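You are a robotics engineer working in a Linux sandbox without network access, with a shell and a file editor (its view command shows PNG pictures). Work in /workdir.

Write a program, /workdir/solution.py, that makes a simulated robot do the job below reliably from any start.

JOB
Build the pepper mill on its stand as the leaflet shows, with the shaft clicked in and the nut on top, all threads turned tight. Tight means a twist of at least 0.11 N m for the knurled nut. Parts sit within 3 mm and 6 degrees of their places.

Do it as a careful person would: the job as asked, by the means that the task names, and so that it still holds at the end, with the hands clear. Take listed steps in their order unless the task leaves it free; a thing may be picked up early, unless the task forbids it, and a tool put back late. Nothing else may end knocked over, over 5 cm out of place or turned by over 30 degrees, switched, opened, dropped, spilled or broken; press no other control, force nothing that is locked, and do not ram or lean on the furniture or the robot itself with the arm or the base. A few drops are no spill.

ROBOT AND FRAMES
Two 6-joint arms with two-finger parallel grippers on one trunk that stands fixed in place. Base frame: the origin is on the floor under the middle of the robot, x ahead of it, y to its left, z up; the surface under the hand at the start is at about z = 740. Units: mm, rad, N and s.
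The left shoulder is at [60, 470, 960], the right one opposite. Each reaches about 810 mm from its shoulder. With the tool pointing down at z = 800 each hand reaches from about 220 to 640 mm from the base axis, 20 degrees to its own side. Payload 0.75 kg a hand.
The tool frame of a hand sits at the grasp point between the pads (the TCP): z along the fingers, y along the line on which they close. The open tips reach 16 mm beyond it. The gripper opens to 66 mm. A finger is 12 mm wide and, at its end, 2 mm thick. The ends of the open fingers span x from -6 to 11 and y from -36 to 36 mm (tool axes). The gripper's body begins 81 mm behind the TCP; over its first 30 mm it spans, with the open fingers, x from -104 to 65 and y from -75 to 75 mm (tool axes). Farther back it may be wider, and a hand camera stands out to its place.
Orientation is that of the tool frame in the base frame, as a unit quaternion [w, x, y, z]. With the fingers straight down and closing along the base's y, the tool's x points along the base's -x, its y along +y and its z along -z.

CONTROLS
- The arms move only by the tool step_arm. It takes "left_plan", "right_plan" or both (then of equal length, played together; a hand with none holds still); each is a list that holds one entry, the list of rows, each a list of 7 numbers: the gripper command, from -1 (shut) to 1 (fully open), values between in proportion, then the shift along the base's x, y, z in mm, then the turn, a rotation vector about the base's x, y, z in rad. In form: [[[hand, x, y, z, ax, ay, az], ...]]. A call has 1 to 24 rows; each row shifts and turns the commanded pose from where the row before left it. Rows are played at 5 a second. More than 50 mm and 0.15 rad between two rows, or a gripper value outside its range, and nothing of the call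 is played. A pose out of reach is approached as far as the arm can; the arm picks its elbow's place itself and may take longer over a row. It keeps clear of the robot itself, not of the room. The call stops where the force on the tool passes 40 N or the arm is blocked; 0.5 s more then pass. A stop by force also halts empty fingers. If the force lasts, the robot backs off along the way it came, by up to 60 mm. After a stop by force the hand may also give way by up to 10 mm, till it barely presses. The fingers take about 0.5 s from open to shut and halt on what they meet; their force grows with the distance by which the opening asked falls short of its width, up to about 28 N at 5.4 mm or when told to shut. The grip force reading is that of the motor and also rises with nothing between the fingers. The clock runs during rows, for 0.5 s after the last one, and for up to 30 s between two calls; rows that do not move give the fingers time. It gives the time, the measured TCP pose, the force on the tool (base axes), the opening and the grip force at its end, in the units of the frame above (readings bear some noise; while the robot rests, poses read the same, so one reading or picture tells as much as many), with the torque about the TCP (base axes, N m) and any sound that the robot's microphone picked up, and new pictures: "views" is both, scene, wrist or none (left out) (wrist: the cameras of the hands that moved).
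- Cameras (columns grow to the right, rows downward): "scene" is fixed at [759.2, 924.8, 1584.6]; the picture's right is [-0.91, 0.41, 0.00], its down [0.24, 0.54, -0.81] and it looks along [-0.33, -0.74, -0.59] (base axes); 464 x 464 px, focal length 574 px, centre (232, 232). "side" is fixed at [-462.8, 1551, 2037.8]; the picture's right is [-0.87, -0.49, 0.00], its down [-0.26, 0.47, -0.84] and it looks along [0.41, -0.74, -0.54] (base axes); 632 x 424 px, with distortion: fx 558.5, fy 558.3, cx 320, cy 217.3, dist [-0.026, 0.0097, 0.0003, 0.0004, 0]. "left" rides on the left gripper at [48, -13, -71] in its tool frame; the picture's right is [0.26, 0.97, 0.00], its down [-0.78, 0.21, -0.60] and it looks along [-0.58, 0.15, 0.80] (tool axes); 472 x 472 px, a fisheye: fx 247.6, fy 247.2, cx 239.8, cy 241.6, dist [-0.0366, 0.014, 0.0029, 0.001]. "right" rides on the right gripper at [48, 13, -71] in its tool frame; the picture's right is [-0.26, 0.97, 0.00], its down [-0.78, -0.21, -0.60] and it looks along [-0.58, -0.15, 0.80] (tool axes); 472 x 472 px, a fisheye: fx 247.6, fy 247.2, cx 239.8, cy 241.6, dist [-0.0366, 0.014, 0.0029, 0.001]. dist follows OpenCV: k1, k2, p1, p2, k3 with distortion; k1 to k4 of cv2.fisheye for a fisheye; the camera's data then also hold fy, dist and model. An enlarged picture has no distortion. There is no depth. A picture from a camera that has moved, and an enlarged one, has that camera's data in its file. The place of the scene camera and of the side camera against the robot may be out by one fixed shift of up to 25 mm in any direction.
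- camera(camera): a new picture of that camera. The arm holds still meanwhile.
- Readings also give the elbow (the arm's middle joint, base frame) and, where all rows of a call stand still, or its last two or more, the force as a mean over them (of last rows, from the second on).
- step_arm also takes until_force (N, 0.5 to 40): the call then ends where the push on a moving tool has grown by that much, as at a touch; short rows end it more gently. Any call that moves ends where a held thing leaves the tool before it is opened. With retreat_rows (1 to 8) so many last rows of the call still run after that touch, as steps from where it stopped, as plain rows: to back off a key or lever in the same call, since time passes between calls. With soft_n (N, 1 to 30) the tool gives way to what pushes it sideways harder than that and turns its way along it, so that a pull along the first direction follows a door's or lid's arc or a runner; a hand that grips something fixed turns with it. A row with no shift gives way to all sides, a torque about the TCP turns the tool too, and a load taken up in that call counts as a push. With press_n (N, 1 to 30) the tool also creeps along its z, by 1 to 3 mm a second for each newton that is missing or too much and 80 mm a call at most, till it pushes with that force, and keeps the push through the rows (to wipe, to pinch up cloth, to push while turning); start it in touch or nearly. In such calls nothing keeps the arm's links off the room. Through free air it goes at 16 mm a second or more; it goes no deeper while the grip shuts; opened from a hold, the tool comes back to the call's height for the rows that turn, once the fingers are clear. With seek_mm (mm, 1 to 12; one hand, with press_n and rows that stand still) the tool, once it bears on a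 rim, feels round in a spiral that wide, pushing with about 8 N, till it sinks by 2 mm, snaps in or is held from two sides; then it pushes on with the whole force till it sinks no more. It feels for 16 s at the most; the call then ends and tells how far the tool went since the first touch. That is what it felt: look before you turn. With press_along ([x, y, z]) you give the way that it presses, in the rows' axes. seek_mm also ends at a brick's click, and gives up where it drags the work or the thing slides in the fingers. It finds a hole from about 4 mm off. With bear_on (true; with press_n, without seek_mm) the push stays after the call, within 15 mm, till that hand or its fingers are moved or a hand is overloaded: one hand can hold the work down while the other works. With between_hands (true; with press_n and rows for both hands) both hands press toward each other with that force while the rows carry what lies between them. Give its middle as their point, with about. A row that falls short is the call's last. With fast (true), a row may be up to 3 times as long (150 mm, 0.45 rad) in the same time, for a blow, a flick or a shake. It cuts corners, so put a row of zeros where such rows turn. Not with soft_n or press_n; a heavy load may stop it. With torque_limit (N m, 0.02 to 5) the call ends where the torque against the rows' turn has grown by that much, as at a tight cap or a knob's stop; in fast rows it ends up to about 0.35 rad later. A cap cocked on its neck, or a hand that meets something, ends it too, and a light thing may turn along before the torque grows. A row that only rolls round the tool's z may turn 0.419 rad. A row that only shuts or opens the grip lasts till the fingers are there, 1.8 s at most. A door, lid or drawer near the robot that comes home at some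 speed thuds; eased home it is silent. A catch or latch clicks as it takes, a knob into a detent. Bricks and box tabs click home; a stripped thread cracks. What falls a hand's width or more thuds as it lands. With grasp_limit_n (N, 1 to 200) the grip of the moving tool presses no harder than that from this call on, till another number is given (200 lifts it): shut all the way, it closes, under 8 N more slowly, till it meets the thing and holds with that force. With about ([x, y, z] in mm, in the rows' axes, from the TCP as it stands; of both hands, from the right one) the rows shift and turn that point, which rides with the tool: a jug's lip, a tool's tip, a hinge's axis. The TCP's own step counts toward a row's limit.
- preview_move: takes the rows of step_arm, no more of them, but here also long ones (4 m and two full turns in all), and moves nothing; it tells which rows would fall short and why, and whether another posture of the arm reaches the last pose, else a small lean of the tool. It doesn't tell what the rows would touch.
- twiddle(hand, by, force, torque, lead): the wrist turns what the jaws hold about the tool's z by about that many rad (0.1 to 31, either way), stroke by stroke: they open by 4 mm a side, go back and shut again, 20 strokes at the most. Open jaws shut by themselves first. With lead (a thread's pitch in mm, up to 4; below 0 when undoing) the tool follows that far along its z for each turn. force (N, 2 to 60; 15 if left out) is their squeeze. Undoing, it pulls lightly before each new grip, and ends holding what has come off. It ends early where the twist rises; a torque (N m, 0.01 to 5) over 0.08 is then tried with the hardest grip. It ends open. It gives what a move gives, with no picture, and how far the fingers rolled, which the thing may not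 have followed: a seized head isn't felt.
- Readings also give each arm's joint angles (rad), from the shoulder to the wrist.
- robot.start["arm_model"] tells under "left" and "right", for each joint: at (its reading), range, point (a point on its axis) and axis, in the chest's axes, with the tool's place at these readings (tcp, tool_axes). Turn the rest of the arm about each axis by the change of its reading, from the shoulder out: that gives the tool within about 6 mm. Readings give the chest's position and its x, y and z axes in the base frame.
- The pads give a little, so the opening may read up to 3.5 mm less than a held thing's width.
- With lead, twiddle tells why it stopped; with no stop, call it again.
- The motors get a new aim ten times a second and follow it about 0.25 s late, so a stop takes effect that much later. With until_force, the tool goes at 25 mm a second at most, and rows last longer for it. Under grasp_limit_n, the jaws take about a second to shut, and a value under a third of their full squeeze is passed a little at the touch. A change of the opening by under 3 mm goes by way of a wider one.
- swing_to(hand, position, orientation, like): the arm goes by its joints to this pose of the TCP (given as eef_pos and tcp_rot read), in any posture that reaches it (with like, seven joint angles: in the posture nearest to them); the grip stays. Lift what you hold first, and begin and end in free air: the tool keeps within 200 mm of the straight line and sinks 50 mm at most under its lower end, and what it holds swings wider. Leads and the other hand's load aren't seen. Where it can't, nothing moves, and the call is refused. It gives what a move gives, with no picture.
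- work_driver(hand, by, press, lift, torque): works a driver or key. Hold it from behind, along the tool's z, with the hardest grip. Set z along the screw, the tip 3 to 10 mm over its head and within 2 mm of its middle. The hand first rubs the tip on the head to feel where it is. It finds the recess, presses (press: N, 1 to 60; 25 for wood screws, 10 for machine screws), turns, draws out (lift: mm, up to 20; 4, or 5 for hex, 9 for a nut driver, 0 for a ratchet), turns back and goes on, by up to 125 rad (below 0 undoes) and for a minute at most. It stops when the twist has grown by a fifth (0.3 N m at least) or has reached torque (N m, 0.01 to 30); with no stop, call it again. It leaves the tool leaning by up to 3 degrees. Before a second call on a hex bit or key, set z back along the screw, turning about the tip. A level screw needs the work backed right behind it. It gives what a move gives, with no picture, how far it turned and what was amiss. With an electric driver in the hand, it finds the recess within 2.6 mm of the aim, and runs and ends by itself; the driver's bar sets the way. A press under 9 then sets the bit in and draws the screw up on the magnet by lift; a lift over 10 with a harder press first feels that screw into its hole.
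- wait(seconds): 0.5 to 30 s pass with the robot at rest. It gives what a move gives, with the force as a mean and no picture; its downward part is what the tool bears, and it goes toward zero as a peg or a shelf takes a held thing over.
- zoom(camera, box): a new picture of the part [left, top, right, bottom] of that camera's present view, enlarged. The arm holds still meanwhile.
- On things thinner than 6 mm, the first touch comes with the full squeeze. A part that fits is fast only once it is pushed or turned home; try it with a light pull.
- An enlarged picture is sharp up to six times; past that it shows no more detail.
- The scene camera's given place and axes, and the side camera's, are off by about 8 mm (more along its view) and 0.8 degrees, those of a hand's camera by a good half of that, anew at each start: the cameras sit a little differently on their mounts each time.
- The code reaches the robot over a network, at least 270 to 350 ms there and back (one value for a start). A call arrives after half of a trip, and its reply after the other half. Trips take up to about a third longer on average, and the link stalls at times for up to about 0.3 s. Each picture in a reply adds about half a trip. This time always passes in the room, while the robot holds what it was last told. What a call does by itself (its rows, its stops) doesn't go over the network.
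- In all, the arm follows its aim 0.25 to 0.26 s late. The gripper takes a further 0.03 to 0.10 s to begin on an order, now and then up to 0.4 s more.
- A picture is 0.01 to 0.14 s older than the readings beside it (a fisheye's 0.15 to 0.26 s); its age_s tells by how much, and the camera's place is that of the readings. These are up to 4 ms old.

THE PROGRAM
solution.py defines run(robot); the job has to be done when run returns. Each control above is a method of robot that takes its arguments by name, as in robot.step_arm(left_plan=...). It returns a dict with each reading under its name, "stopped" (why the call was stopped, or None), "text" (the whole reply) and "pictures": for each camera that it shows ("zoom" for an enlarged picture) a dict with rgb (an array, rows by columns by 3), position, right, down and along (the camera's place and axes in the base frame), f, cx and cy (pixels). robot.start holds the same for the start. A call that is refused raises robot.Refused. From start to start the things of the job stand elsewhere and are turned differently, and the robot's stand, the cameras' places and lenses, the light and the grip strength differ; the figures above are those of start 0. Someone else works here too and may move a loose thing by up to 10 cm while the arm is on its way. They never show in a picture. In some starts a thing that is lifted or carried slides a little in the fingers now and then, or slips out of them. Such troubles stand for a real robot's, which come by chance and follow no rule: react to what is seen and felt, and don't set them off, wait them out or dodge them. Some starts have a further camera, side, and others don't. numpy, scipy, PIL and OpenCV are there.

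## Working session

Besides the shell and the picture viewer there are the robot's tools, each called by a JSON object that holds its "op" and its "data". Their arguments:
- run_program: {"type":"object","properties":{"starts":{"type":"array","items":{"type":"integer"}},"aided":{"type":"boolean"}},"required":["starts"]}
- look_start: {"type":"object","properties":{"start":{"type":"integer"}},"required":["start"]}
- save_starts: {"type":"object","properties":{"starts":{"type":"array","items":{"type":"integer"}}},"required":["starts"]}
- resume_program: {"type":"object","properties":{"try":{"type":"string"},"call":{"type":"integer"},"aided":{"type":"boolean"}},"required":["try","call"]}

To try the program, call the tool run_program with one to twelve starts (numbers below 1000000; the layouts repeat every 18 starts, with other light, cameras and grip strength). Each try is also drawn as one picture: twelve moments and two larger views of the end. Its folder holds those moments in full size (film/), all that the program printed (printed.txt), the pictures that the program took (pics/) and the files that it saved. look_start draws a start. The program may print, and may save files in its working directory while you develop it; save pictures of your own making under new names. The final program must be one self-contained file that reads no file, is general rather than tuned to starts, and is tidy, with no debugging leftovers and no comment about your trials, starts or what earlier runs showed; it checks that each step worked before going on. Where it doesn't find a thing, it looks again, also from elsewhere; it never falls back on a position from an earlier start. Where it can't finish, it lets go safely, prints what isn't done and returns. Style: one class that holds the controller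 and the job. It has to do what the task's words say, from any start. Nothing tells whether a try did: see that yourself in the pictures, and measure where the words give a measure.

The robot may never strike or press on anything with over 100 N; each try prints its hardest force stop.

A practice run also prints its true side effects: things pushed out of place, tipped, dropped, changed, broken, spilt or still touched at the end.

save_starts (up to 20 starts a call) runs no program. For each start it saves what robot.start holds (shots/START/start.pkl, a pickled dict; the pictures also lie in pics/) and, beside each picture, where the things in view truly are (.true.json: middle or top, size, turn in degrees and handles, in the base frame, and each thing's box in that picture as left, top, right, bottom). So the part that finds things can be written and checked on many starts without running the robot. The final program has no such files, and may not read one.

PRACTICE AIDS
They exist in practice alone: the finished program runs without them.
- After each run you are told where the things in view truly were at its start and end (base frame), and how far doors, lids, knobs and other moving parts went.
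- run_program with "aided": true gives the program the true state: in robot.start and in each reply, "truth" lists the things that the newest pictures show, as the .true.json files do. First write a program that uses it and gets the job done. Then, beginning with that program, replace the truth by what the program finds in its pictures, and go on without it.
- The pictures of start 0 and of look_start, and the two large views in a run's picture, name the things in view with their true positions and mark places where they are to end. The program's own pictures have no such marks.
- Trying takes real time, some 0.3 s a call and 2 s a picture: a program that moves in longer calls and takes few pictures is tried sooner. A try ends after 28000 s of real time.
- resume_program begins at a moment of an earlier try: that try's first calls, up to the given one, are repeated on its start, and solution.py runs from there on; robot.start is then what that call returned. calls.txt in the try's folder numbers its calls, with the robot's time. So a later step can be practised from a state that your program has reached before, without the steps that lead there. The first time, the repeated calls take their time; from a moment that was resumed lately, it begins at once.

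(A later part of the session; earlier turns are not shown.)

```bash
cd /workdir && for r in 035_start39 035_start74 037_start73; do echo "== $r"; W=260 dev/lg $r | grep -v "heard" | tail -n 22; done
```

```text
== 035_start39
[761 1231s] nut grip left [505.9 46.8 980.5] [-0.2 -0.1 -0.3 -0.1 0. 0.3] F [-11.9, 17.4, -4.4] M [-0.31, -0.05, -0.19] o 34.7 0.0
[766 1240s] stroke 4.7 [0.01 0.02 0.05 -0.02] strain 0.00 nut z 0.0 tilt 0 yaw -41.0 shaft [510.0, 46.0, 862.0] 0 -94.0 tip-nut [0.1 -2.8 -4.] o 20.7 33.0
[770 1248s] nut grip left [505.7 47.6 981.8] [-0.4 0.6 1.3 -0.3 0.2 0.2] F [-12.3, 17.3, -4.3] M [-0.22, -0.1, -0.17] o 34.7 0.1
[775 1256s] stroke 5.0 [-0.04 0.01 0.05 0.] strain 0.00 nut z 0.0 tilt 0 yaw -153.0 shaft [510.0, 46.0, 862.0] 0 -94.0 tip-nut [0.3 -2.3 -3.6] o 20.7 32.9
[778 1262s] nut grip left [506.1 46.2 980.] [-0.1 -0.8 -0.5 -0.2 -0.1 0.4] F [7.8, -9.9, -0.9] M [-0.25, -0.05, -0.2] o 34.7 0.1
[783 1271s] stroke 5.3 [-0.03 0.06 0.03 0.05] strain 0.00 nut z 0.0 tilt 0 yaw 95.0 shaft [510.0, 46.0, 862.0] 0 -94.0 tip-nut [-0.2 -1.9 -4.7] o 20.4 32.5
[787 1279s] nut grip left [505.7 47.5 980.5] [-0.4 0.5 -0.1 0.2 -0. 0.2] F [-8.9, 12.2, -3.0] M [-0.07, -0.07, -0.06] o 35.3 0.0
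[792 1288s] stroke 5.6 [-0.05 0. 0.01 0.07] strain 0.03 nut z -1.0 tilt 0 yaw -21.0 shaft [510.0, 46.0, 862.0] 0 -94.0 tip-nut [-0.1 -2.1 -3.3] o 20.4 32.8
[796 1295s] nut grip left [506. 48.1 981.] [-0.2 1.1 0.5 0.1 -0.2 -0.] F [-7.2, 8.2, -0.5] M [0.1, 0.23, 0.14] o 35.6 0.1
[799 1300s] stroke 5.9 [0.15 0.24] strain 0.33 nut z -1.0 tilt 0 yaw -62.0 shaft [510.0, 46.0, 862.0] 0 -94.0 tip-nut [4.1 -1.9 -1.7] o 20.4 32.6
[810 1315s] nut nut e[1.6 2.3 -1.5] lean 0.2/0 score 0.20 [0.3 0.1 -0.8 -0. 0.1 -0.] left v [155, 156, 157]
[810 1315s] head head e[1.8 2.8 -1.1] lean 0.2/0 score 0.12 [0.4 0.7 0.6 -0. 0. -0.] left v [158, 159, 160]
[810 1315s] CHECKPOINT screwed0 real 2708 cpu 200
[816 1324s] press 3 False nut z -1.0 tilt 1 yaw -62.0 shaft [510.0, 45.0, 862.0] 1 -94.0 tip-nut [3.5 -0.2 14.2] o 0.0 23.5
[817 1326s] press 6 True nut z -1.0 tilt 0 yaw -62.0 shaft [510.0, 46.0, 862.0] 0 -94.0 tip-nut [5. -1.7 14.] o 0.0 23.3
[821 1332s] press 3 True nut z -1.0 tilt 0 yaw -62.0 shaft [510.0, 46.0, 862.0] 0 -94.0 tip-nut [5.6 -1.3 13.8] o 0.0 23.2
[822 1334s] press 6 True nut z -1.0 tilt 0 yaw -62.0 shaft [510.0, 46.0, 862.0] 0 -94.0 tip-nut [6. -1.8 13.8] o 0.0 23.4
[827 1341s] press 3 False nut z -1.0 tilt 0 yaw -62.0 shaft [510.0, 46.0, 862.0] 0 -94.0 tip-nut [4.2 -0.6 14.2] o 0.0 23.2
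[828 1343s] press 6 True nut z -1.0 tilt 0 yaw -62.0 shaft [510.0, 46.0, 862.0] 0 -94.0 tip-nut [5.9 -1.8 13.7] o 0.0 23.3
[832 1348s] press 3 True nut z -1.0 tilt 0 yaw -61.0 shaft [510.0, 46.0, 862.0] 0 -94.0 tip-nut [5.7 -1.1 13.9] o 0.0 22.9
[833 1350s] press 6 True nut z -1.0 tilt 0 yaw -61.0 shaft [510.0, 46.0, 862.0] 0 -94.0 tip-nut [6.6 -2. 14.1] o 0.0 23.1
[837 1357s] real 2791 cpu 200 mem 312
== 035_start74
[776 1244s] nut grip right [520.4 -58.1 986.2] [-0.5 0.3 0.5 -0.2 -0.2 -0.1] F [17.6, 9.5, 0.6] M [-0.03, 0.13, 0.13] o 35.5 0.1
[781 1252s] stroke 3.7 [0.01 0. 0.01 0.02] strain 0.00 nut z 1.0 tilt 0 yaw 57.0 shaft [520.0, -50.0, 862.0] 0 98.0 tip-nut [3.1 -3.4 1.4] o 20.3 31.2
[785 1261s] nut grip right [520.6 -58.9 984.2] [-0.3 -0.4 -1.2 -0.1 0.3 0.] F [7.4, 3.8, -3.0] M [0.14, -0.08, -0.11] o 35.5 0.1
[790 1270s] stroke 4.0 [-0.02 -0.01 0.04 0.08] strain 0.03 nut z 1.0 tilt 0 yaw -63.0 shaft [520.0, -50.0, 862.0] 0 98.0 tip-nut [1.7 -3.7 -0.7] o 20.3 31.5
[799 1283s] nut grip right [521. -58.2 987.7] [0.1 0.3 2.6 0.2 -0.3 0.] F [17.8, 8.9, 0.7] M [-0.08, 0.18, 0.22] o 35.5 0.0
[804 1292s] stroke 4.3 [0.01 0.01 -0.04 0.02] strain 0.00 nut z 1.0 tilt 0 yaw 177.0 shaft [520.0, -50.0, 862.0] 0 98.0 tip-nut [2.8 -3.4 2.6] o 20.3 31.2
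[813 1306s] nut grip right [519.9 -58.8 983.] [-1. -0.3 -1.8 -0.1 0.3 0.3] F [1.8, 1.1, -4.7] M [0.02, 0.09, 0.12] o 35.5 0.1
[818 1314s] stroke 4.7 [0.01 -0.01 -0.01 0.06] strain 0.01 nut z 0.0 tilt 0 yaw 57.0 shaft [520.0, -49.0, 862.0] 0 98.0 tip-nut [2.8 -3.5 -0.4] o 20.3 31.0
[823 1323s] nut grip right [521.3 -58.5 983.2] [0.4 -0. -1.4 -0. 0.1 0.1] F [12.8, 6.5, -1.9] M [-0.06, 0.18, 0.2] o 35.5 0.0
[828 1332s] stroke 5.0 [0.03 0.02 0.01 0.05] strain 0.00 nut z 0.0 tilt 0 yaw -62.0 shaft [520.0, -50.0, 862.0] 0 98.0 tip-nut [2.8 -3.6 3.6] o 20.3 30.4
[832 1340s] nut grip right [520.1 -58.7 983.5] [-0.8 -0.2 -0.8 -0. 0.3 0.1] F [-9.2, -4.6, -4.7] M [0.16, -0.09, -0.21] o 35.5 0.1
[837 1349s] stroke 5.3 [0. -0.02 -0.03 0.] strain 0.00 nut z 0.0 tilt 0 yaw 178.0 shaft [520.0, -50.0, 862.0] 0 98.0 tip-nut [2.5 -3.3 0.2] o 20.3 31.3
[846 1363s] nut grip right [520.1 -58.8 982.] [-0.8 -0.3 -2.2 -0.2 0.4 0.2] F [8.6, 4.4, -2.7] M [-0.03, 0.04, 0.03] o 35.5 0.0
[851 1372s] stroke 5.7 [0.01 -0.03 -0.01 0.06] strain 0.01 nut z -1.0 tilt 0 yaw 57.0 shaft [520.0, -49.0, 862.0] 0 98.0 tip-nut [2.4 -3.3 0.8] o 20.3 30.6
[854 1379s] nut grip right [520.5 -58.7 983.1] [-0.4 -0.2 -1.1 0. 0.6 -0.2] F [4.7, 1.3, -4.1] M [0.05, 0.04, 0.03] o 35.5 0.0
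[857 1384s] stroke 6.0 [0.12 0.25] strain 0.30 nut z -1.0 tilt 0 yaw 2.0 shaft [520.0, -49.0, 862.0] 0 97.0 tip-nut [2. -0.9 1.3] o 20.5 31.0
[869 1400s] nut nut e[-0.4 -3.3 3.3] lean 0.5/0 score 0.24 [0. -0.3 -0.1 -0.1 -0.1 -0.] right v [162, 163, 164]
[869 1400s] head head e[-0.8 -3. 3.] lean 0.4/0 score 0.17 [-0.6 -0.1 0.6 -0.1 0. -0.] right v [165, 166, 167]
[869 1400s] CHECKPOINT screwed0 real 2800 cpu 210
[875 1410s] press 3 True nut z -1.0 tilt 0 yaw 2.0 shaft [520.0, -49.0, 862.0] 0 98.0 tip-nut [3.1 -0.2 16.2] o 0.0 24.2
[876 1412s] press 6 True nut z -1.0 tilt 0 yaw 2.0 shaft [520.0, -49.0, 862.0] 0 98.0 tip-nut [3.2 0.9 15.9] o 0.0 24.5
[880 1418s] real 2823 cpu 210 mem 314
== 037_start73
[673 1094s] nut grip right [373.2 -143.5 980.9] [-0.2 -0. -0.9 -0.1 0. 0.1] F [5.2, 6.0, -2.5] M [0.13, -0.22, -0.01] o 34.5 0.2
[684 1115s] stroke 2.5 [-0.02 0.04 -0.02 -0.05 0. 0.01 0.02 0.06 0.06 -0.02] strain 0.00 nut z 1.0 tilt 0 yaw -71.0 shaft [379.0, -143.0, 862.0] 0 -86.0 tip-nut [-2.5 1.1 -7.1] o 20.5 32.8
[689 1128s] nut grip right [372.4 -144. 980.5] [-1. -0.5 -0.6 -0.1 0.4 0.] F [-4.5, -4.5, -0.2] M [-0.06, -0.04, 0.03] o 35.5 0.0
[700 1149s] stroke 3.3 [-0.07 0.01 -0.01 0.01 0.03 -0.01 0.02 0.03 0.1 0.01] strain 0.02 nut z 1.0 tilt 0 yaw -12.0 shaft [379.0, -143.0, 862.0] 0 -86.0 tip-nut [-2.5 0.2 -7.5] o 20.4 33.3
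[704 1162s] nut grip right [373. -144. 980.7] [-0.4 -0.5 0.2 0.1 -0. -0.] F [10.4, 12.4, 2.7] M [-0.27, 0.12, -0.04] o 35.4 0.0
[715 1182s] stroke 4.2 [-0.02 0.04 -0.01 0.04 0. 0. 0. -0.04 0.04 0.] strain 0.00 nut z 0.0 tilt 0 yaw 47.0 shaft [379.0, -143.0, 862.0] 0 -86.0 tip-nut [-3.2 0.8 -6.3] o 20.4 33.2
[720 1195s] nut grip right [373. -144. 979.3] [-0.4 -0.5 -0.7 -0.2 -0. -0.] F [0.5, -0.3, -6.6] M [0.23, -0.13, 0.02] o 35.4 0.0
[731 1215s] stroke 5.0 [0.01 -0.02 0.03 -0.04 0.01 -0.01 0.04 0.04 0.05 0.] strain 0.00 nut z 0.0 tilt 0 yaw 107.0 shaft [379.0, -143.0, 862.0] 0 -86.0 tip-nut [-2.3 0.4 -7.1] o 20.4 32.9
[735 1228s] nut grip right [373.7 -143.1 981.1] [0.3 0.4 1.1 0.3 0.1 0.3] F [4.2, 6.1, 3.5] M [-0.28, 0.17, -0.05] o 35.4 0.0
[740 1237s] stroke 5.8 [0.02 0.12 0.26 0.28] strain 0.52 nut z -1.0 tilt 0 yaw -2.0 shaft [379.0, -143.0, 862.0] 0 -87.0 tip-nut [-2.1 1.4 -5.] o 20.8 33.0
[752 1260s] nut nut e[-2.7 0.9 -1.3] lean 0.3/0 score 0.21 [-0.3 -0.4 -1.1 0. 0.1 -0.] right v [154, 155, 156]
[752 1260s] head head e[-2.6 1.5 -1.4] lean 0.4/0 score 0.21 [-0.2 -0.5 -0.1 0. -0. -0.] right v [157, 158, 159]
[752 1260s] CHECKPOINT screwed0 real 2259 cpu 126
[758 1271s] press 3 True nut z -1.0 tilt 0 yaw -1.0 shaft [379.0, -143.0, 862.0] 0 -86.0 tip-nut [-2.1 0.6 7.] o 0.0 25.6
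[759 1273s] press 6 True nut z -1.0 tilt 0 yaw -1.0 shaft [379.0, -143.0, 862.0] 0 -86.0 tip-nut [-2.1 0.7 7.] o 0.0 25.4
[762 1278s] press 3 True nut z -1.0 tilt 0 yaw -1.0 shaft [379.0, -143.0, 862.0] 0 -86.0 tip-nut [-1.8 1. 7.2] o 0.0 25.2
[763 1280s] press 6 True nut z -1.0 tilt 0 yaw -1.0 shaft [379.0, -143.0, 862.0] 0 -86.0 tip-nut [-1.5 1.1 7.2] o 0.0 25.5
[766 1285s] press 3 True nut z -1.0 tilt 0 yaw -1.0 shaft [379.0, -143.0, 862.0] 0 -86.0 tip-nut [-2.4 1.9 7.3] o 0.0 26.3
[767 1286s] press 6 True nut z -1.0 tilt 0 yaw -1.0 shaft [379.0, -143.0, 862.0] 0 -86.0 tip-nut [-2.3 2. 7.2] o 0.0 26.2
[770 1291s] press 3 True nut z -1.0 tilt 0 yaw -1.0 shaft [379.0, -143.0, 862.0] 0 -86.0 tip-nut [-2.6 1.3 7.] o 0.0 25.9
[771 1293s] press 6 True nut z -1.0 tilt 0 yaw -1.0 shaft [379.0, -143.0, 862.0] 0 -86.0 tip-nut [-2.7 1.2 7.] o 0.0 25.8
[775 1299s] real 2324 cpu 126 mem 312
```

```bash
cd /workdir && grep -n "say\|DEV\|#D" src/*.py | grep -i "nut\|twist\|strain\|screw" | cut -c1-260; grep -n "^NUT_\|^THREAD" solution.py; grep -n "def nut_grip" -A12 solution.py
```

```text
src/p_put.py:263:            self.say("stroke %.1f" % done, np.round(usual[-1] - expected[:len(usual[-1])], 2), "strain %.2f" % strain, self.nut_state(hand))  # dev
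src/p_put.py:293:                self.say("press", depth, self.clicked, self.nut_state(hand))  # dev
637:THREAD_PITCH = 0.8
639:THREAD_START = 4.5
1169:NUT_STEP, NUT_OPENING, NUT_BITE, NUT_HOVER = np.radians(7.5), 35.0, 4.0, 26.0
1263:def nut_grip(lean):
1264-    """The tool's pose on the nut for turning it, leant by so many degrees."""
1265-    return shift(z=NUT_BITE) @ hand_turn(0, lean) @ shift(4 * np.clip(lean / 35, -1, 1) - 3.6, 0, -16.3)
1266-
1267-
1268-def posture_cost(q):
1269-    """How awkward these joint angles are; infinite where the arm cannot take them."""
1270-    with np.errstate(invalid="ignore"):
1271-        room = np.minimum(q - JOINT_LOW, JOINT_HIGH - q)
1272-        cost = (np.exp((0.3 - room) / 0.1).sum(-1) * 0.3 + 3 * np.exp((0.55 - q[..., 2]) / 0.15)
1273-                + 3 * np.exp((0.3 - np.abs(q[..., 4])) / 0.12) + 0.25 * q[..., 3] ** 2)
1274-        return np.where(within_range(q) & (q[..., 2] > 0.42) & (np.abs(q[..., 4]) > 0.2), cost, np.inf)
1275-
```

{"op": "run_program", "data": {"starts": [96,99,100,102,103,104,105,107,109,115,424242,31337]}}

```text
start 96: the program ran to its end; ended at 1747 s after 1045 calls; force stops 0; side effects: none; picture: runs/039_start96/film.png
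truly, at the start (base frame, mm): mill stand middle [582.0, -17.0, 751.0], turned -94.0 degrees; grinding ring middle [587.0, -392.0, 747.0], turned -136.0 degrees; mill spring middle [500.0, -539.0, 751.0], turned -62.0 degrees; mill foot middle [493.0, 304.0, 770.0], turned -168.0 degrees; mill band middle [314.0, 369.0, 749.0], turned 65.0 degrees; mill waist middle [494.0, 394.0, 775.0], turned 75.0 degrees; mill window middle [330.0, 186.0, 754.0], turned 160.0 degrees; mill shoulder middle [312.0, -3.0, 755.0], turned 154.0 degrees; guide bush middle [326.0, -505.0, 748.0], turned 8.0 degrees; drive plate middle [485.0, -310.0, 756.0], turned -86.0 degrees; mill head middle [587.0, 308.0, 763.0], turned -13.0 degrees; mill shaft middle [498.0, -201.0, 860.0], turned -127.0 degrees; knurled nut middle [308.0, -150.0, 749.0], turned -39.0 degrees; mill body board middle [455.0, 260.0, 745.0], turned -90.0 degrees; mill works board middle [459.0, -330.0, 751.0], turned -90.0 degrees
truly, at the end (base frame, mm): mill stand middle [582.0, -17.0, 751.0], turned -94.0 degrees; grinding ring middle [581.0, -17.0, 773.0], turned -169.0 degrees; mill spring middle [581.0, -17.0, 791.0], turned -93.0 degrees; mill foot middle [581.0, -18.0, 787.0], turned 87.0 degrees; mill band middle [581.0, -17.0, 812.0], turned 113.0 degrees; mill waist middle [581.0, -16.0, 841.0], turned 143.0 degrees; mill window middle [581.0, -16.0, 875.0], turned -102.0 degrees; mill shoulder middle [582.0, -17.0, 900.0], turned 67.0 degrees; guide bush middle [582.0, -17.0, 915.0], turned -106.0 degrees; drive plate middle [582.0, -17.0, 929.0], turned -8.0 degrees; mill head middle [582.0, -16.0, 938.0], turned 4.0 degrees; mill shaft middle [582.0, -17.0, 862.0], turned -8.0 degrees; knurled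 nut middle [582.0, -17.0, 969.0], turned 40.0 degrees; mill works board middle [459.0, -330.0, 751.0], turned -90.0 degrees; checked napkin middle [411.0, -732.0, 755.0], its own corners [[436.0, -699.0, 741.0], [472.0, -825.0, 741.0], [437.0, -689.0, 749.0], [352.0, -637.0, 741.0]], 31% lying open; mill body board middle [455.0, 260.0, 745.0], turned -90.0 degrees
The shaft is on after 248 s.
The ring is on after 350 s.
The spring is on after 422 s.
The foot is on after 500 s.
The band is on after 590 s.
The waist is on after 668 s.
The window is on after 754 s.
Setback with the shoulder: the shoulder has slipped out of the fingers.
The shoulder is on after 880 s.
The bush is on after 975 s.
The plate is on after 1070 s.
The head is on after 1149 s.
The nut is on after 1221 s.
The mill is built, its nut is tight and its shaft is clicked in.

start 99: the program ran to its end; ended at 1499 s after 883 calls; force stops 0; side effects: none; picture: runs/039_start99/film.png
truly, at the start (base frame, mm): mill stand middle [356.0, -65.0, 751.0], turned -178.0 degrees; grinding ring middle [317.0, -310.0, 747.0], turned 126.0 degrees; mill spring middle [427.0, -538.0, 751.0], turned 179.0 degrees; mill foot middle [501.0, 439.0, 760.0], turned -165.0 degrees; mill band middle [306.0, 141.0, 749.0], turned 5.0 degrees; mill waist middle [389.0, 98.0, 772.0], turned 144.0 degrees; mill window middle [594.0, 165.0, 754.0], turned 160.0 degrees; mill shoulder middle [589.0, 299.0, 755.0], turned 78.0 degrees; guide bush middle [563.0, -151.0, 748.0], turned -64.0 degrees; drive plate middle [465.0, -201.0, 756.0], turned 174.0 degrees; mill head middle [593.0, 56.0, 763.0], turned -134.0 degrees; mill shaft middle [587.0, -365.0, 850.0], turned -128.0 degrees;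 knurled nut middle [392.0, 30.0, 749.0], turned -152.0 degrees; mill body board middle [455.0, 260.0, 745.0], turned -90.0 degrees; mill works board middle [430.0, -347.0, 751.0], turned -92.0 degrees
truly, at the end (base frame, mm): mill stand middle [356.0, -65.0, 751.0], turned -178.0 degrees; grinding ring middle [357.0, -66.0, 773.0], turned 92.0 degrees; mill spring middle [357.0, -66.0, 791.0], turned 37.0 degrees; mill foot middle [357.0, -67.0, 787.0], turned 158.0 degrees; mill band middle [358.0, -67.0, 812.0], turned -176.0 degrees; mill waist middle [358.0, -67.0, 841.0], turned 148.0 degrees; mill window middle [357.0, -66.0, 875.0], turned 122.0 degrees; mill shoulder middle [356.0, -66.0, 900.0], turned 7.0 degrees; guide bush middle [356.0, -66.0, 915.0], turned -62.0 degrees; drive plate middle [356.0, -65.0, 929.0], turned -92.0 degrees; mill head middle [357.0, -66.0, 938.0], turned -133.0 degrees; mill shaft middle [356.0, -65.0, 862.0], turned 179.0 degrees; knurled nut middle [356.0, -65.0, 969.0], turned -126.0 degrees; mill works board middle [429.0, -347.0, 751.0], turned -92.0 degrees; checked napkin middle [411.0, -732.0, 755.0], its own corners [[436.0, -699.0, 741.0], [472.0, -825.0, 741.0], [437.0, -689.0, 749.0], [352.0, -637.0, 741.0]], 31% lying open; mill body board middle [455.0, 260.0, 745.0], turned -90.0 degrees
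Setback with the shaft: the shaft has slipped out of the fingers.
The shaft is on after 330 s.
The ring is on after 386 s.
The spring is on after 453 s.
The foot is on after 536 s.
The band is on after 605 s.
The waist is on after 674 s.
The window is on after 734 s.
The shoulder is on after 795 s.
The bush is on after 866 s.
The plate is on after 940 s.
The head is on after 1090 s.
The nut is on after 1157 s.
The mill is built, its nut is tight and its shaft is clicked in.

start 100: the program ran to its end; ended at 1315 s after 806 calls; force stops 0; side effects: none; picture: runs/039_start100/film.png
truly, at the start (base frame, mm): mill stand middle [363.0, 36.0, 751.0], turned -90.0 degrees; grinding ring middle [484.0, -244.0, 757.0], turned 149.0 degrees; mill spring middle [326.0, -331.0, 751.0], turned 6.0 degrees; mill foot middle [559.0, 448.0, 767.0], turned 78.0 degrees; mill band middle [470.0, 497.0, 759.0], turned 80.0 degrees; mill waist middle [521.0, -29.0, 765.0], turned 56.0 degrees; mill window middle [320.0, 303.0, 754.0], turned -168.0 degrees; mill shoulder middle [382.0, 551.0, 755.0], turned 64.0 degrees; guide bush middle [579.0, -209.0, 748.0], turned 13.0 degrees; drive plate middle [320.0, -383.0, 746.0], turned 29.0 degrees; mill head middle [341.0, 396.0, 767.0], turned -101.0 degrees; mill shaft middle [327.0, -205.0, 850.0], turned 63.0 degrees; knurled nut middle [402.0, 151.0, 749.0], turned -26.0 degrees; mill body board middle [456.0, 356.0, 745.0], turned -90.0 degrees; mill works board middle [447.0, -238.0, 751.0], turned -90.0 degrees
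truly, at the end (base frame, mm): mill stand middle [364.0, 36.0, 751.0], turned -90.0 degrees; grinding ring middle [364.0, 37.0, 773.0], turned -55.0 degrees; mill spring middle [364.0, 37.0, 791.0], turned 92.0 degrees; mill foot middle [364.0, 36.0, 787.0], turned -12.0 degrees; mill band middle [364.0, 36.0, 812.0], turned -177.0 degrees; mill waist middle [364.0, 35.0, 841.0], turned 2.0 degrees; mill window middle [364.0, 36.0, 875.0], turned 5.0 degrees; mill shoulder middle [364.0, 37.0, 900.0], turned 150.0 degrees; guide bush middle [364.0, 36.0, 915.0], turned 119.0 degrees; drive plate middle [364.0, 36.0, 929.0], turned -94.0 degrees; mill head middle [364.0, 36.0, 938.0], turned -43.0 degrees; mill shaft middle [364.0, 36.0, 862.0], turned -4.0 degrees; knurled nut middle [364.0, 36.0, 969.0], turned 78.0 degrees; checked napkin middle [411.0, -632.0, 755.0], its own corners [[436.0, -599.0, 741.0], [472.0, -725.0, 741.0], [437.0, -589.0, 749.0], [352.0, -537.0, 741.0]], 31% lying open; mill body board middle [456.0, 356.0, 745.0], turned -90.0 degrees
The shaft is on after 208 s.
The ring is on after 270 s.
The spring is on after 337 s.
The foot is on after 405 s.
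The band is on after 466 s.
The waist is on after 535 s.
The window is on after 596 s.
The shoulder is on after 659 s.
The bush is on after 752 s.
The plate is on after 824 s.
The head is on after 892 s.
The nut is on after 985 s.
The mill is built, its nut is tight and its shaft is clicked in.

start 102: the program ran to its end; ended at 1763 s after 1104 calls; force stops 0; side effects: none; picture: runs/039_start102/film.png
truly, at the start (base frame, mm): mill stand middle [553.0, 77.0, 751.0], turned 88.0 degrees; grinding ring middle [350.0, -31.0, 747.0], turned 67.0 degrees; mill spring middle [435.0, -22.0, 751.0], turned 81.0 degrees; mill foot middle [591.0, 226.0, 760.0], turned -38.0 degrees; mill band middle [432.0, 392.0, 759.0], turned -169.0 degrees; mill waist middle [344.0, 110.0, 765.0], turned 25.0 degrees; mill window middle [585.0, 392.0, 754.0], turned -32.0 degrees; mill shoulder middle [465.0, 251.0, 763.0], turned -13.0 degrees; guide bush middle [494.0, -284.0, 758.0], turned 142.0 degrees; drive plate middle [300.0, -297.0, 746.0], turned -130.0 degrees; mill head middle [320.0, 442.0, 763.0], turned -107.0 degrees; mill shaft middle [556.0, -404.0, 850.0], turned -47.0 degrees; knurled nut middle [362.0, -253.0, 759.0], turned -65.0 degrees; mill works board middle [450.0, -246.0, 751.0], turned -87.0 degrees; mill body board middle [455.0, 410.0, 745.0], turned -90.0 degrees
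truly, at the end (base frame, mm): mill stand middle [553.0, 77.0, 751.0], turned 87.0 degrees; grinding ring middle [554.0, 77.0, 773.0], turned 102.0 degrees; mill foot middle [554.0, 77.0, 787.0], turned -54.0 degrees; mill band middle [554.0, 76.0, 812.0], turned 66.0 degrees; mill waist middle [554.0, 77.0, 841.0], turned 177.0 degrees; mill window middle [554.0, 77.0, 875.0], turned -138.0 degrees; mill shoulder middle [554.0, 77.0, 900.0], turned 42.0 degrees; guide bush middle [554.0, 77.0, 915.0], turned 91.0 degrees; drive plate middle [553.0, 77.0, 929.0], turned 174.0 degrees; mill head middle [554.0, 77.0, 938.0], turned 1.0 degrees; mill shaft middle [553.0, 77.0, 862.0], turned -6.0 degrees; knurled nut middle [553.0, 77.0, 969.0], turned -13.0 degrees; checked napkin middle [411.0, -582.0, 755.0], its own corners [[436.0, -549.0, 741.0], [472.0, -675.0, 741.0], [437.0, -539.0, 749.0], [352.0, -487.0, 741.0]], 31% lying open; mill body board middle [455.0, 410.0, 745.0], turned -90.0 degrees
The shaft is on after 274 s.
The ring is on after 331 s.
The spring is on after 431 s.
The foot is on after 488 s.
The band is on after 551 s.
The waist is on after 655 s.
The window is on after 792 s.
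The shoulder is on after 853 s.
The bush is on after 941 s.
Setback with the plate: the plate has slipped out of the fingers.
The plate is on after 1153 s.
The head is on after 1277 s.
The nut is on after 1353 s.
The mill is built, its nut is tight and its shaft is clicked in.

start 103: the program ran to its end; ended at 1851 s after 1088 calls; force stops 0; side effects: none; picture: runs/039_start103/film.png
truly, at the start (base frame, mm): mill stand middle [581.0, -103.0, 751.0], turned 107.0 degrees; grinding ring middle [390.0, -404.0, 757.0], turned 61.0 degrees; mill spring middle [317.0, -354.0, 751.0], turned 63.0 degrees; mill foot middle [365.0, 232.0, 760.0], turned -149.0 degrees; mill band middle [316.0, -3.0, 749.0], turned -58.0 degrees; mill waist middle [596.0, 297.0, 775.0], turned 147.0 degrees; mill window middle [594.0, 178.0, 761.0], turned 27.0 degrees; mill shoulder middle [352.0, -156.0, 755.0], turned -10.0 degrees; guide bush middle [325.0, -539.0, 748.0], turned 75.0 degrees; drive plate middle [341.0, -235.0, 746.0], turned 147.0 degrees; mill head middle [469.0, 225.0, 773.0], turned -170.0 degrees; mill shaft middle [592.0, -531.0, 850.0], turned -102.0 degrees; knurled nut middle [587.0, -378.0, 749.0], turned 161.0 degrees; mill body board middle [494.0, 202.0, 745.0], turned -100.0 degrees; mill works board middle [455.0, -460.0, 751.0], turned -90.0 degrees
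truly, at the end (base frame, mm): mill stand middle [581.0, -103.0, 751.0], turned 107.0 degrees; grinding ring middle [581.0, -103.0, 773.0], turned -66.0 degrees; mill spring middle [581.0, -103.0, 791.0], turned -88.0 degrees; mill foot middle [581.0, -103.0, 787.0], turned 55.0 degrees; mill band middle [581.0, -103.0, 812.0], turned -115.0 degrees; mill waist middle [581.0, -103.0, 841.0], turned -11.0 degrees; mill window middle [581.0, -103.0, 875.0], turned -105.0 degrees; mill shoulder middle [582.0, -103.0, 900.0], turned -101.0 degrees; guide bush middle [581.0, -103.0, 915.0], turned -74.0 degrees; drive plate middle [580.0, -103.0, 929.0], turned 13.0 degrees; mill head middle [581.0, -103.0, 938.0], turned 166.0 degrees; mill shaft middle [581.0, -103.0, 862.0], turned -167.0 degrees; knurled nut middle [581.0, -103.0, 969.0], turned 37.0 degrees; mill works board middle [455.0, -460.0, 751.0], turned -90.0 degrees
The shaft is on after 220 s.
The ring is on after 288 s.
The spring is on after 360 s.
The foot is on after 504 s.
The band is on after 574 s.
The waist is on after 701 s.
The window is on after 832 s.
The shoulder is on after 890 s.
The bush is on after 965 s.
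The plate is on after 1038 s.
The head is on after 1165 s.
Setback with the nut: the nut is not in the fingers.
Setback with the nut: the nut has slipped out of the fingers.
The nut is on after 1417 s.
The mill is built, its nut is tight and its shaft is clicked in.

start 104: the program ran to its end; ended at 1279 s after 773 calls; force stops 0; side effects: none; picture: runs/039_start104/film.png
truly, at the start (base frame, mm): mill stand middle [371.0, 41.0, 751.0], turned -157.0 degrees; grinding ring middle [407.0, -401.0, 757.0], turned 148.0 degrees; mill spring middle [585.0, -379.0, 751.0], turned 4.0 degrees; mill foot middle [496.0, 362.0, 770.0], turned -15.0 degrees; mill band middle [314.0, 267.0, 749.0], turned -47.0 degrees; mill waist middle [437.0, 165.0, 765.0], turned -174.0 degrees; mill window middle [587.0, 442.0, 754.0], turned -155.0 degrees; mill shoulder middle [586.0, 270.0, 755.0], turned -159.0 degrees; guide bush middle [544.0, -157.0, 755.0], turned 39.0 degrees; drive plate middle [459.0, -398.0, 756.0], turned 175.0 degrees; mill head middle [439.0, 278.0, 773.0], turned 169.0 degrees; mill shaft middle [313.0, -209.0, 850.0], turned 0.0 degrees; knurled nut middle [432.0, -131.0, 759.0], turned 10.0 degrees; mill works board middle [446.0, -253.0, 751.0], turned -90.0 degrees; mill body board middle [455.0, 360.0, 745.0], turned -90.0 degrees
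truly, at the end (base frame, mm): mill stand middle [371.0, 41.0, 751.0], turned -157.0 degrees; grinding ring middle [371.0, 40.0, 773.0], turned -8.0 degrees; mill spring middle [371.0, 41.0, 791.0], turned 42.0 degrees; mill foot middle [371.0, 40.0, 787.0], turned -16.0 degrees; mill band middle [372.0, 40.0, 812.0], turned 98.0 degrees; mill waist middle [371.0, 39.0, 841.0], turned 175.0 degrees; mill window middle [371.0, 40.0, 875.0], turned 157.0 degrees; mill shoulder middle [371.0, 40.0, 900.0], turned -132.0 degrees; guide bush middle [371.0, 41.0, 915.0], turned 53.0 degrees; mill head middle [371.0, 41.0, 938.0], turned -135.0 degrees; mill shaft middle [371.0, 41.0, 862.0], turned -71.0 degrees; knurled nut middle [371.0, 41.0, 969.0], turned -77.0 degrees; checked napkin middle [411.0, -632.0, 755.0], its own corners [[436.0, -599.0, 741.0], [472.0, -725.0, 741.0], [437.0, -589.0, 749.0], [352.0, -537.0, 741.0]], 31% lying open; mill body board middle [455.0, 360.0, 745.0], turned -90.0 degrees; mill works board middle [445.0, -253.0, 751.0], turned -90.0 degrees
The shaft is on after 211 s.
The ring is on after 272 s.
The spring is on after 334 s.
The foot is on after 400 s.
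The band is on after 464 s.
The waist is on after 527 s.
The window is on after 591 s.
The shoulder is on after 662 s.
The bush is on after 733 s.
The plate is on after 810 s.
The head is on after 883 s.
The nut is on after 942 s.
The mill is built, its nut is tight and its shaft is clicked in.

start 105: the program ran to its end; ended at 1540 s after 925 calls; force stops 0; side effects: none; picture: runs/039_start105/film.png
truly, at the start (base frame, mm): mill stand middle [464.0, 58.0, 751.0], turned -101.0 degrees; grinding ring middle [304.0, -453.0, 757.0], turned -11.0 degrees; mill spring middle [405.0, -112.0, 751.0], turned -118.0 degrees; mill foot middle [567.0, 421.0, 766.0], turned -132.0 degrees; mill band middle [343.0, 329.0, 755.0], turned -36.0 degrees; mill waist middle [573.0, 221.0, 765.0], turned 24.0 degrees; mill window middle [471.0, 498.0, 754.0], turned 90.0 degrees; mill shoulder middle [325.0, -84.0, 755.0], turned -162.0 degrees; guide bush middle [288.0, -211.0, 748.0], turned 22.0 degrees; drive plate middle [350.0, -195.0, 756.0], turned -138.0 degrees; mill head middle [310.0, 206.0, 763.0], turned -107.0 degrees; mill shaft middle [426.0, -321.0, 860.0], turned -172.0 degrees; knurled nut middle [399.0, -216.0, 759.0], turned -114.0 degrees; mill body board middle [455.0, 310.0, 745.0], turned -90.0 degrees; mill works board middle [389.0, -344.0, 751.0], turned -95.0 degrees
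truly, at the end (base frame, mm): mill stand middle [464.0, 58.0, 751.0], turned -102.0 degrees; grinding ring middle [464.0, 58.0, 773.0], turned 143.0 degrees; mill spring middle [464.0, 59.0, 791.0], turned 157.0 degrees; mill foot middle [465.0, 57.0, 787.0], turned 83.0 degrees; mill band middle [465.0, 57.0, 812.0], turned 42.0 degrees; mill waist middle [465.0, 57.0, 841.0], turned -92.0 degrees; mill window middle [465.0, 57.0, 875.0], turned 116.0 degrees; mill shoulder middle [464.0, 58.0, 900.0], turned 75.0 degrees; guide bush middle [464.0, 58.0, 915.0], turned -136.0 degrees; drive plate middle [464.0, 58.0, 929.0], turned -15.0 degrees; mill head middle [464.0, 59.0, 938.0], turned 17.0 degrees; mill shaft middle [464.0, 58.0, 862.0], turned -15.0 degrees; knurled nut middle [464.0, 58.0, 969.0], turned 34.0 degrees; mill works board middle [389.0, -344.0, 751.0], turned -95.0 degrees; checked napkin middle [411.0, -682.0, 755.0], its own corners [[436.0, -649.0, 741.0], [472.0, -775.0, 741.0], [437.0, -639.0, 749.0], [352.0, -587.0, 741.0]], 31% lying open; mill body board middle [455.0, 310.0, 745.0], turned -90.0 degrees
The shaft is on after 214 s.
Setback with the ring: the ring is no longer there.
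The ring is on after 301 s.
The spring is on after 379 s.
The foot is on after 447 s.
Setback with the band: the band has slipped out of the fingers.
The band is on after 642 s.
The waist is on after 766 s.
The window is on after 830 s.
The shoulder is on after 900 s.
The bush is on after 965 s.
The plate is on after 1032 s.
The head is on after 1106 s.
The nut is on after 1170 s.
The mill is built, its nut is tight and its shaft is clicked in.

start 107: the program ran to its end; ended at 1440 s after 846 calls; force stops 0; side effects: none; picture: runs/039_start107/film.png
truly, at the start (base frame, mm): mill stand middle [471.0, 14.0, 751.0], turned 176.0 degrees; grinding ring middle [567.0, -453.0, 747.0], turned -109.0 degrees; mill spring middle [519.0, -267.0, 761.0], turned 32.0 degrees; mill foot middle [390.0, 506.0, 760.0], turned -98.0 degrees; mill band middle [314.0, 13.0, 749.0], turned 1.0 degrees; mill waist middle [540.0, 140.0, 770.0], turned 157.0 degrees; mill window middle [330.0, 341.0, 754.0], turned -15.0 degrees; mill shoulder middle [392.0, 234.0, 765.0], turned -26.0 degrees; guide bush middle [324.0, -414.0, 748.0], turned 35.0 degrees; drive plate middle [576.0, -214.0, 746.0], turned 32.0 degrees; mill head middle [522.0, 269.0, 773.0], turned 147.0 degrees; mill shaft middle [334.0, -148.0, 850.0], turned -78.0 degrees; knurled nut middle [460.0, 108.0, 749.0], turned -9.0 degrees; mill body board middle [447.0, 306.0, 745.0], turned -91.0 degrees; mill works board middle [455.0, -310.0, 751.0], turned -90.0 degrees
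truly, at the end (base frame, mm): mill stand middle [471.0, 15.0, 751.0], turned 177.0 degrees; grinding ring middle [472.0, 15.0, 773.0], turned -5.0 degrees; mill foot middle [473.0, 15.0, 787.0], turned -5.0 degrees; mill band middle [472.0, 14.0, 812.0], turned -32.0 degrees; mill waist middle [472.0, 13.0, 841.0], turned 56.0 degrees; mill window middle [471.0, 14.0, 875.0], turned 144.0 degrees; mill shoulder middle [471.0, 15.0, 900.0], turned 35.0 degrees; guide bush middle [471.0, 15.0, 915.0], turned -142.0 degrees; mill head middle [471.0, 15.0, 938.0], turned 166.0 degrees; mill shaft middle [471.0, 15.0, 862.0], turned -96.0 degrees; knurled nut middle [471.0, 15.0, 969.0], turned -28.0 degrees; checked napkin middle [411.0, -682.0, 755.0], its own corners [[436.0, -649.0, 741.0], [472.0, -775.0, 741.0], [437.0, -639.0, 749.0], [352.0, -587.0, 741.0]], 31% lying open; mill body board middle [447.0, 306.0, 745.0], turned -91.0 degrees; mill works board middle [455.0, -310.0, 751.0], turned -90.0 degrees
The shaft is on after 262 s.
The ring is on after 332 s.
The spring is on after 398 s.
The foot is on after 467 s.
The band is on after 553 s.
The waist is on after 628 s.
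The window is on after 699 s.
The shoulder is on after 756 s.
The bush is on after 830 s.
The plate is on after 898 s.
The head is on after 965 s.
The nut is on after 1015 s.
The mill is built, its nut is tight and its shaft is clicked in.

start 109: the program ran to its end; ended at 1544 s after 865 calls; force stops 0; side effects: none; picture: runs/039_start109/film.png
truly, at the start (base frame, mm): mill stand middle [379.0, -143.0, 751.0], turned 7.0 degrees; grinding ring middle [320.0, -363.0, 755.0], turned 129.0 degrees; mill spring middle [262.0, -175.0, 751.0], turned 166.0 degrees; mill foot middle [367.0, 237.0, 770.0], turned 122.0 degrees; mill band middle [343.0, -21.0, 749.0], turned 9.0 degrees; mill waist middle [516.0, -133.0, 765.0], turned -143.0 degrees; mill window middle [450.0, 366.0, 762.0], turned -157.0 degrees; mill shoulder middle [531.0, 107.0, 761.0], turned 94.0 degrees; guide bush middle [430.0, -393.0, 758.0], turned 52.0 degrees; drive plate middle [453.0, -285.0, 756.0], turned 147.0 degrees; mill head middle [558.0, 247.0, 768.0], turned 68.0 degrees; mill shaft middle [310.0, -463.0, 850.0], turned -5.0 degrees; knurled nut middle [266.0, -358.0, 749.0], turned 170.0 degrees; mill body board middle [441.0, 204.0, 745.0], turned -100.0 degrees; mill works board middle [416.0, -424.0, 751.0], turned -89.0 degrees
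truly, at the end (base frame, mm): mill stand middle [380.0, -142.0, 751.0], turned 7.0 degrees; grinding ring middle [380.0, -142.0, 773.0], turned 59.0 degrees; mill spring middle [381.0, -142.0, 791.0], turned 163.0 degrees; mill foot middle [381.0, -141.0, 787.0], turned 30.0 degrees; mill band middle [382.0, -142.0, 812.0], turned 88.0 degrees; mill waist middle [382.0, -142.0, 841.0], turned -118.0 degrees; mill window middle [382.0, -142.0, 875.0], turned 51.0 degrees; mill shoulder middle [381.0, -142.0, 900.0], turned 43.0 degrees; guide bush middle [381.0, -143.0, 915.0], turned -8.0 degrees; drive plate middle [380.0, -143.0, 929.0], turned -86.0 degrees; mill head middle [381.0, -142.0, 938.0], turned -10.0 degrees; mill shaft middle [380.0, -142.0, 862.0], turned -86.0 degrees; knurled nut middle [380.0, -142.0, 969.0], turned -7.0 degrees; mill works board middle [416.0, -424.0, 751.0], turned -89.0 degrees
The shaft is on after 214 s.
The ring is on after 278 s.
The spring is on after 354 s.
The foot is on after 435 s.
The band is on after 510 s.
The waist is on after 584 s.
The window is on after 726 s.
The shoulder is on after 789 s.
The bush is on after 855 s.
The plate is on after 928 s.
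The head is on after 995 s.
The nut is on after 1068 s.
Setback in tightening: the shaft is not clicked in.
The nut is on after 1440 s.
The mill is built, its nut is tight and its shaft is clicked in.

start 115: the program ran to its end; ended at 1940 s after 1138 calls; force stops 0; side effects: none; picture: runs/039_start115/film.png
truly, at the start (base frame, mm): mill stand middle [448.0, 75.0, 751.0], turned 26.0 degrees; grinding ring middle [360.0, -72.0, 747.0], turned 160.0 degrees; mill spring middle [647.0, -283.0, 751.0], turned -111.0 degrees; mill foot middle [441.0, 593.0, 760.0], turned -37.0 degrees; mill band middle [458.0, 378.0, 759.0], turned 91.0 degrees; mill waist middle [557.0, 240.0, 771.0], turned -80.0 degrees; mill window middle [633.0, 549.0, 754.0], turned 42.0 degrees; mill shoulder middle [535.0, 324.0, 765.0], turned 1.0 degrees; guide bush middle [637.0, -69.0, 748.0], turned -14.0 degrees; drive plate middle [589.0, -265.0, 756.0], turned -63.0 degrees; mill head middle [636.0, 115.0, 763.0], turned 85.0 degrees; mill shaft middle [271.0, -139.0, 735.0], turned -83.0 degrees; knurled nut middle [628.0, -363.0, 749.0], turned -22.0 degrees; mill body board middle [505.0, 410.0, 745.0], turned -90.0 degrees; mill works board middle [505.0, -210.0, 751.0], turned -90.0 degrees
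truly, at the end (base frame, mm): mill stand middle [448.0, 75.0, 751.0], turned 26.0 degrees; grinding ring middle [449.0, 76.0, 773.0], turned -90.0 degrees; mill spring middle [449.0, 76.0, 791.0], turned -144.0 degrees; mill foot middle [448.0, 76.0, 787.0], turned 25.0 degrees; mill band middle [449.0, 75.0, 812.0], turned 100.0 degrees; mill waist middle [449.0, 75.0, 841.0], turned -104.0 degrees; mill window middle [449.0, 76.0, 875.0], turned -95.0 degrees; mill shoulder middle [449.0, 76.0, 900.0], turned 16.0 degrees; guide bush middle [448.0, 76.0, 915.0], turned 5.0 degrees; drive plate middle [448.0, 76.0, 929.0], turned -68.0 degrees; mill head middle [448.0, 76.0, 938.0], turned 39.0 degrees; mill shaft middle [448.0, 75.0, 862.0], turned 112.0 degrees; knurled nut middle [448.0, 75.0, 969.0], turned 40.0 degrees; checked napkin middle [461.0, -582.0, 755.0], its own corners [[486.0, -549.0, 741.0], [522.0, -675.0, 741.0], [487.0, -539.0, 749.0], [402.0, -487.0, 741.0]], 31% lying open; mill body board middle [505.0, 410.0, 745.0], turned -90.0 degrees
Setback with the shaft: no grip on the shaft is within reach.
Setback with the shaft: no grip on the shaft is within reach.
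The shaft is on after 830 s.
The ring is on after 894 s.
The spring is on after 965 s.
The foot is on after 1030 s.
The band is on after 1092 s.
The waist is on after 1154 s.
The window is on after 1221 s.
The shoulder is on after 1281 s.
The bush is on after 1371 s.
The plate is on after 1442 s.
The head is on after 1510 s.
The nut is on after 1575 s.
The mill is built, its nut is tight and its shaft is clicked in.

start 424242: the program ran to its end; ended at 1596 s after 1000 calls; force stops 0; side effects: none; picture: runs/039_start424242/film.png
truly, at the start (base frame, mm): mill stand middle [557.0, -150.0, 751.0], turned -121.0 degrees; grinding ring middle [462.0, -639.0, 747.0], turned -92.0 degrees; mill spring middle [388.0, -18.0, 751.0], turned 174.0 degrees; mill foot middle [568.0, 283.0, 766.0], turned -135.0 degrees; mill band middle [322.0, 145.0, 749.0], turned 23.0 degrees; mill waist middle [460.0, 26.0, 775.0], turned -86.0 degrees; mill window middle [353.0, 288.0, 762.0], turned -141.0 degrees; mill shoulder middle [589.0, 14.0, 755.0], turned 65.0 degrees; guide bush middle [325.0, -235.0, 748.0], turned 147.0 degrees; drive plate middle [493.0, -422.0, 756.0], turned -123.0 degrees; mill head middle [308.0, -79.0, 763.0], turned -95.0 degrees; mill shaft middle [554.0, -305.0, 850.0], turned 153.0 degrees; knurled nut middle [390.0, -253.0, 749.0], turned 12.0 degrees; mill body board middle [455.0, 160.0, 745.0], turned -90.0 degrees; mill works board middle [448.0, -470.0, 751.0], turned -83.0 degrees
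truly, at the end (base frame, mm): mill stand middle [557.0, -150.0, 751.0], turned -121.0 degrees; grinding ring middle [558.0, -150.0, 773.0], turned -118.0 degrees; mill spring middle [557.0, -150.0, 791.0], turned 158.0 degrees; mill foot middle [559.0, -150.0, 787.0], turned -88.0 degrees; mill band middle [559.0, -150.0, 812.0], turned 49.0 degrees; mill waist middle [558.0, -150.0, 841.0], turned -89.0 degrees; mill window middle [558.0, -149.0, 875.0], turned -66.0 degrees; mill shoulder middle [558.0, -150.0, 900.0], turned 97.0 degrees; guide bush middle [557.0, -150.0, 915.0], turned 27.0 degrees; drive plate middle [557.0, -150.0, 929.0], turned 146.0 degrees; mill head middle [557.0, -150.0, 938.0], turned -177.0 degrees; mill shaft middle [557.0, -150.0, 862.0], turned 56.0 degrees; knurled nut middle [557.0, -150.0, 969.0], turned -125.0 degrees; mill works board middle [448.0, -470.0, 751.0], turned -83.0 degrees
The shaft is on after 214 s.
The ring is on after 279 s.
Setback with the spring: the spring cannot be set down in this grip.
The spring is on after 378 s.
The foot is on after 508 s.
The band is on after 586 s.
The waist is on after 650 s.
The window is on after 765 s.
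Setback with the shoulder: the shoulder has slipped out of the fingers.
The shoulder is on after 928 s.
The bush is on after 999 s.
The plate is on after 1070 s.
The head is on after 1136 s.
The nut is on after 1195 s.
The mill is built, its nut is tight and its shaft is clicked in.

start 31337: the program ran to its end; ended at 1378 s after 847 calls; force stops 0; side effects: none; picture: runs/039_start31337/film.png
truly, at the start (base frame, mm): mill stand middle [471.0, 14.0, 751.0], turned 176.0 degrees; grinding ring middle [567.0, -453.0, 747.0], turned -109.0 degrees; mill spring middle [519.0, -267.0, 761.0], turned 32.0 degrees; mill foot middle [390.0, 506.0, 760.0], turned -98.0 degrees; mill band middle [314.0, 13.0, 749.0], turned 2.0 degrees; mill waist middle [540.0, 140.0, 770.0], turned 157.0 degrees; mill window middle [330.0, 341.0, 754.0], turned -15.0 degrees; mill shoulder middle [392.0, 235.0, 765.0], turned -26.0 degrees; guide bush middle [324.0, -414.0, 748.0], turned 35.0 degrees; drive plate middle [576.0, -214.0, 746.0], turned 32.0 degrees; mill head middle [522.0, 269.0, 773.0], turned 147.0 degrees; mill shaft middle [334.0, -148.0, 850.0], turned -78.0 degrees; knurled nut middle [460.0, 108.0, 749.0], turned -9.0 degrees; mill body board middle [447.0, 306.0, 745.0], turned -91.0 degrees; mill works board middle [455.0, -310.0, 751.0], turned -90.0 degrees
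truly, at the end (base frame, mm): mill stand middle [470.0, 15.0, 751.0], turned 176.0 degrees; mill foot middle [472.0, 14.0, 787.0], turned 3.0 degrees; mill band middle [473.0, 14.0, 812.0], turned 31.0 degrees; mill waist middle [473.0, 14.0, 841.0], turned 67.0 degrees; mill window middle [472.0, 14.0, 875.0], turned 152.0 degrees; mill shoulder middle [471.0, 14.0, 900.0], turned 29.0 degrees; guide bush middle [471.0, 15.0, 915.0], turned -154.0 degrees; mill head middle [471.0, 15.0, 938.0], turned 162.0 degrees; mill shaft middle [470.0, 15.0, 862.0], turned -97.0 degrees; knurled nut middle [470.0, 15.0, 969.0], turned -55.0 degrees; checked napkin middle [411.0, -682.0, 755.0], its own corners [[437.0, -648.0, 741.0], [472.0, -775.0, 741.0], [437.0, -639.0, 749.0], [352.0, -587.0, 741.0]], 31% lying open; mill body board middle [447.0, 306.0, 745.0], turned -91.0 degrees; mill works board middle [455.0, -310.0, 751.0], turned -90.0 degrees
The shaft is on after 209 s.
The ring is on after 300 s.
The spring is on after 361 s.
The foot is on after 432 s.
The band is on after 514 s.
The waist is on after 581 s.
The window is on after 652 s.
The shoulder is on after 724 s.
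The bush is on after 794 s.
The plate is on after 861 s.
The head is on after 942 s.
The nut is on after 994 s.
The mill is built, its nut is tight and its shaft is clicked in.
```

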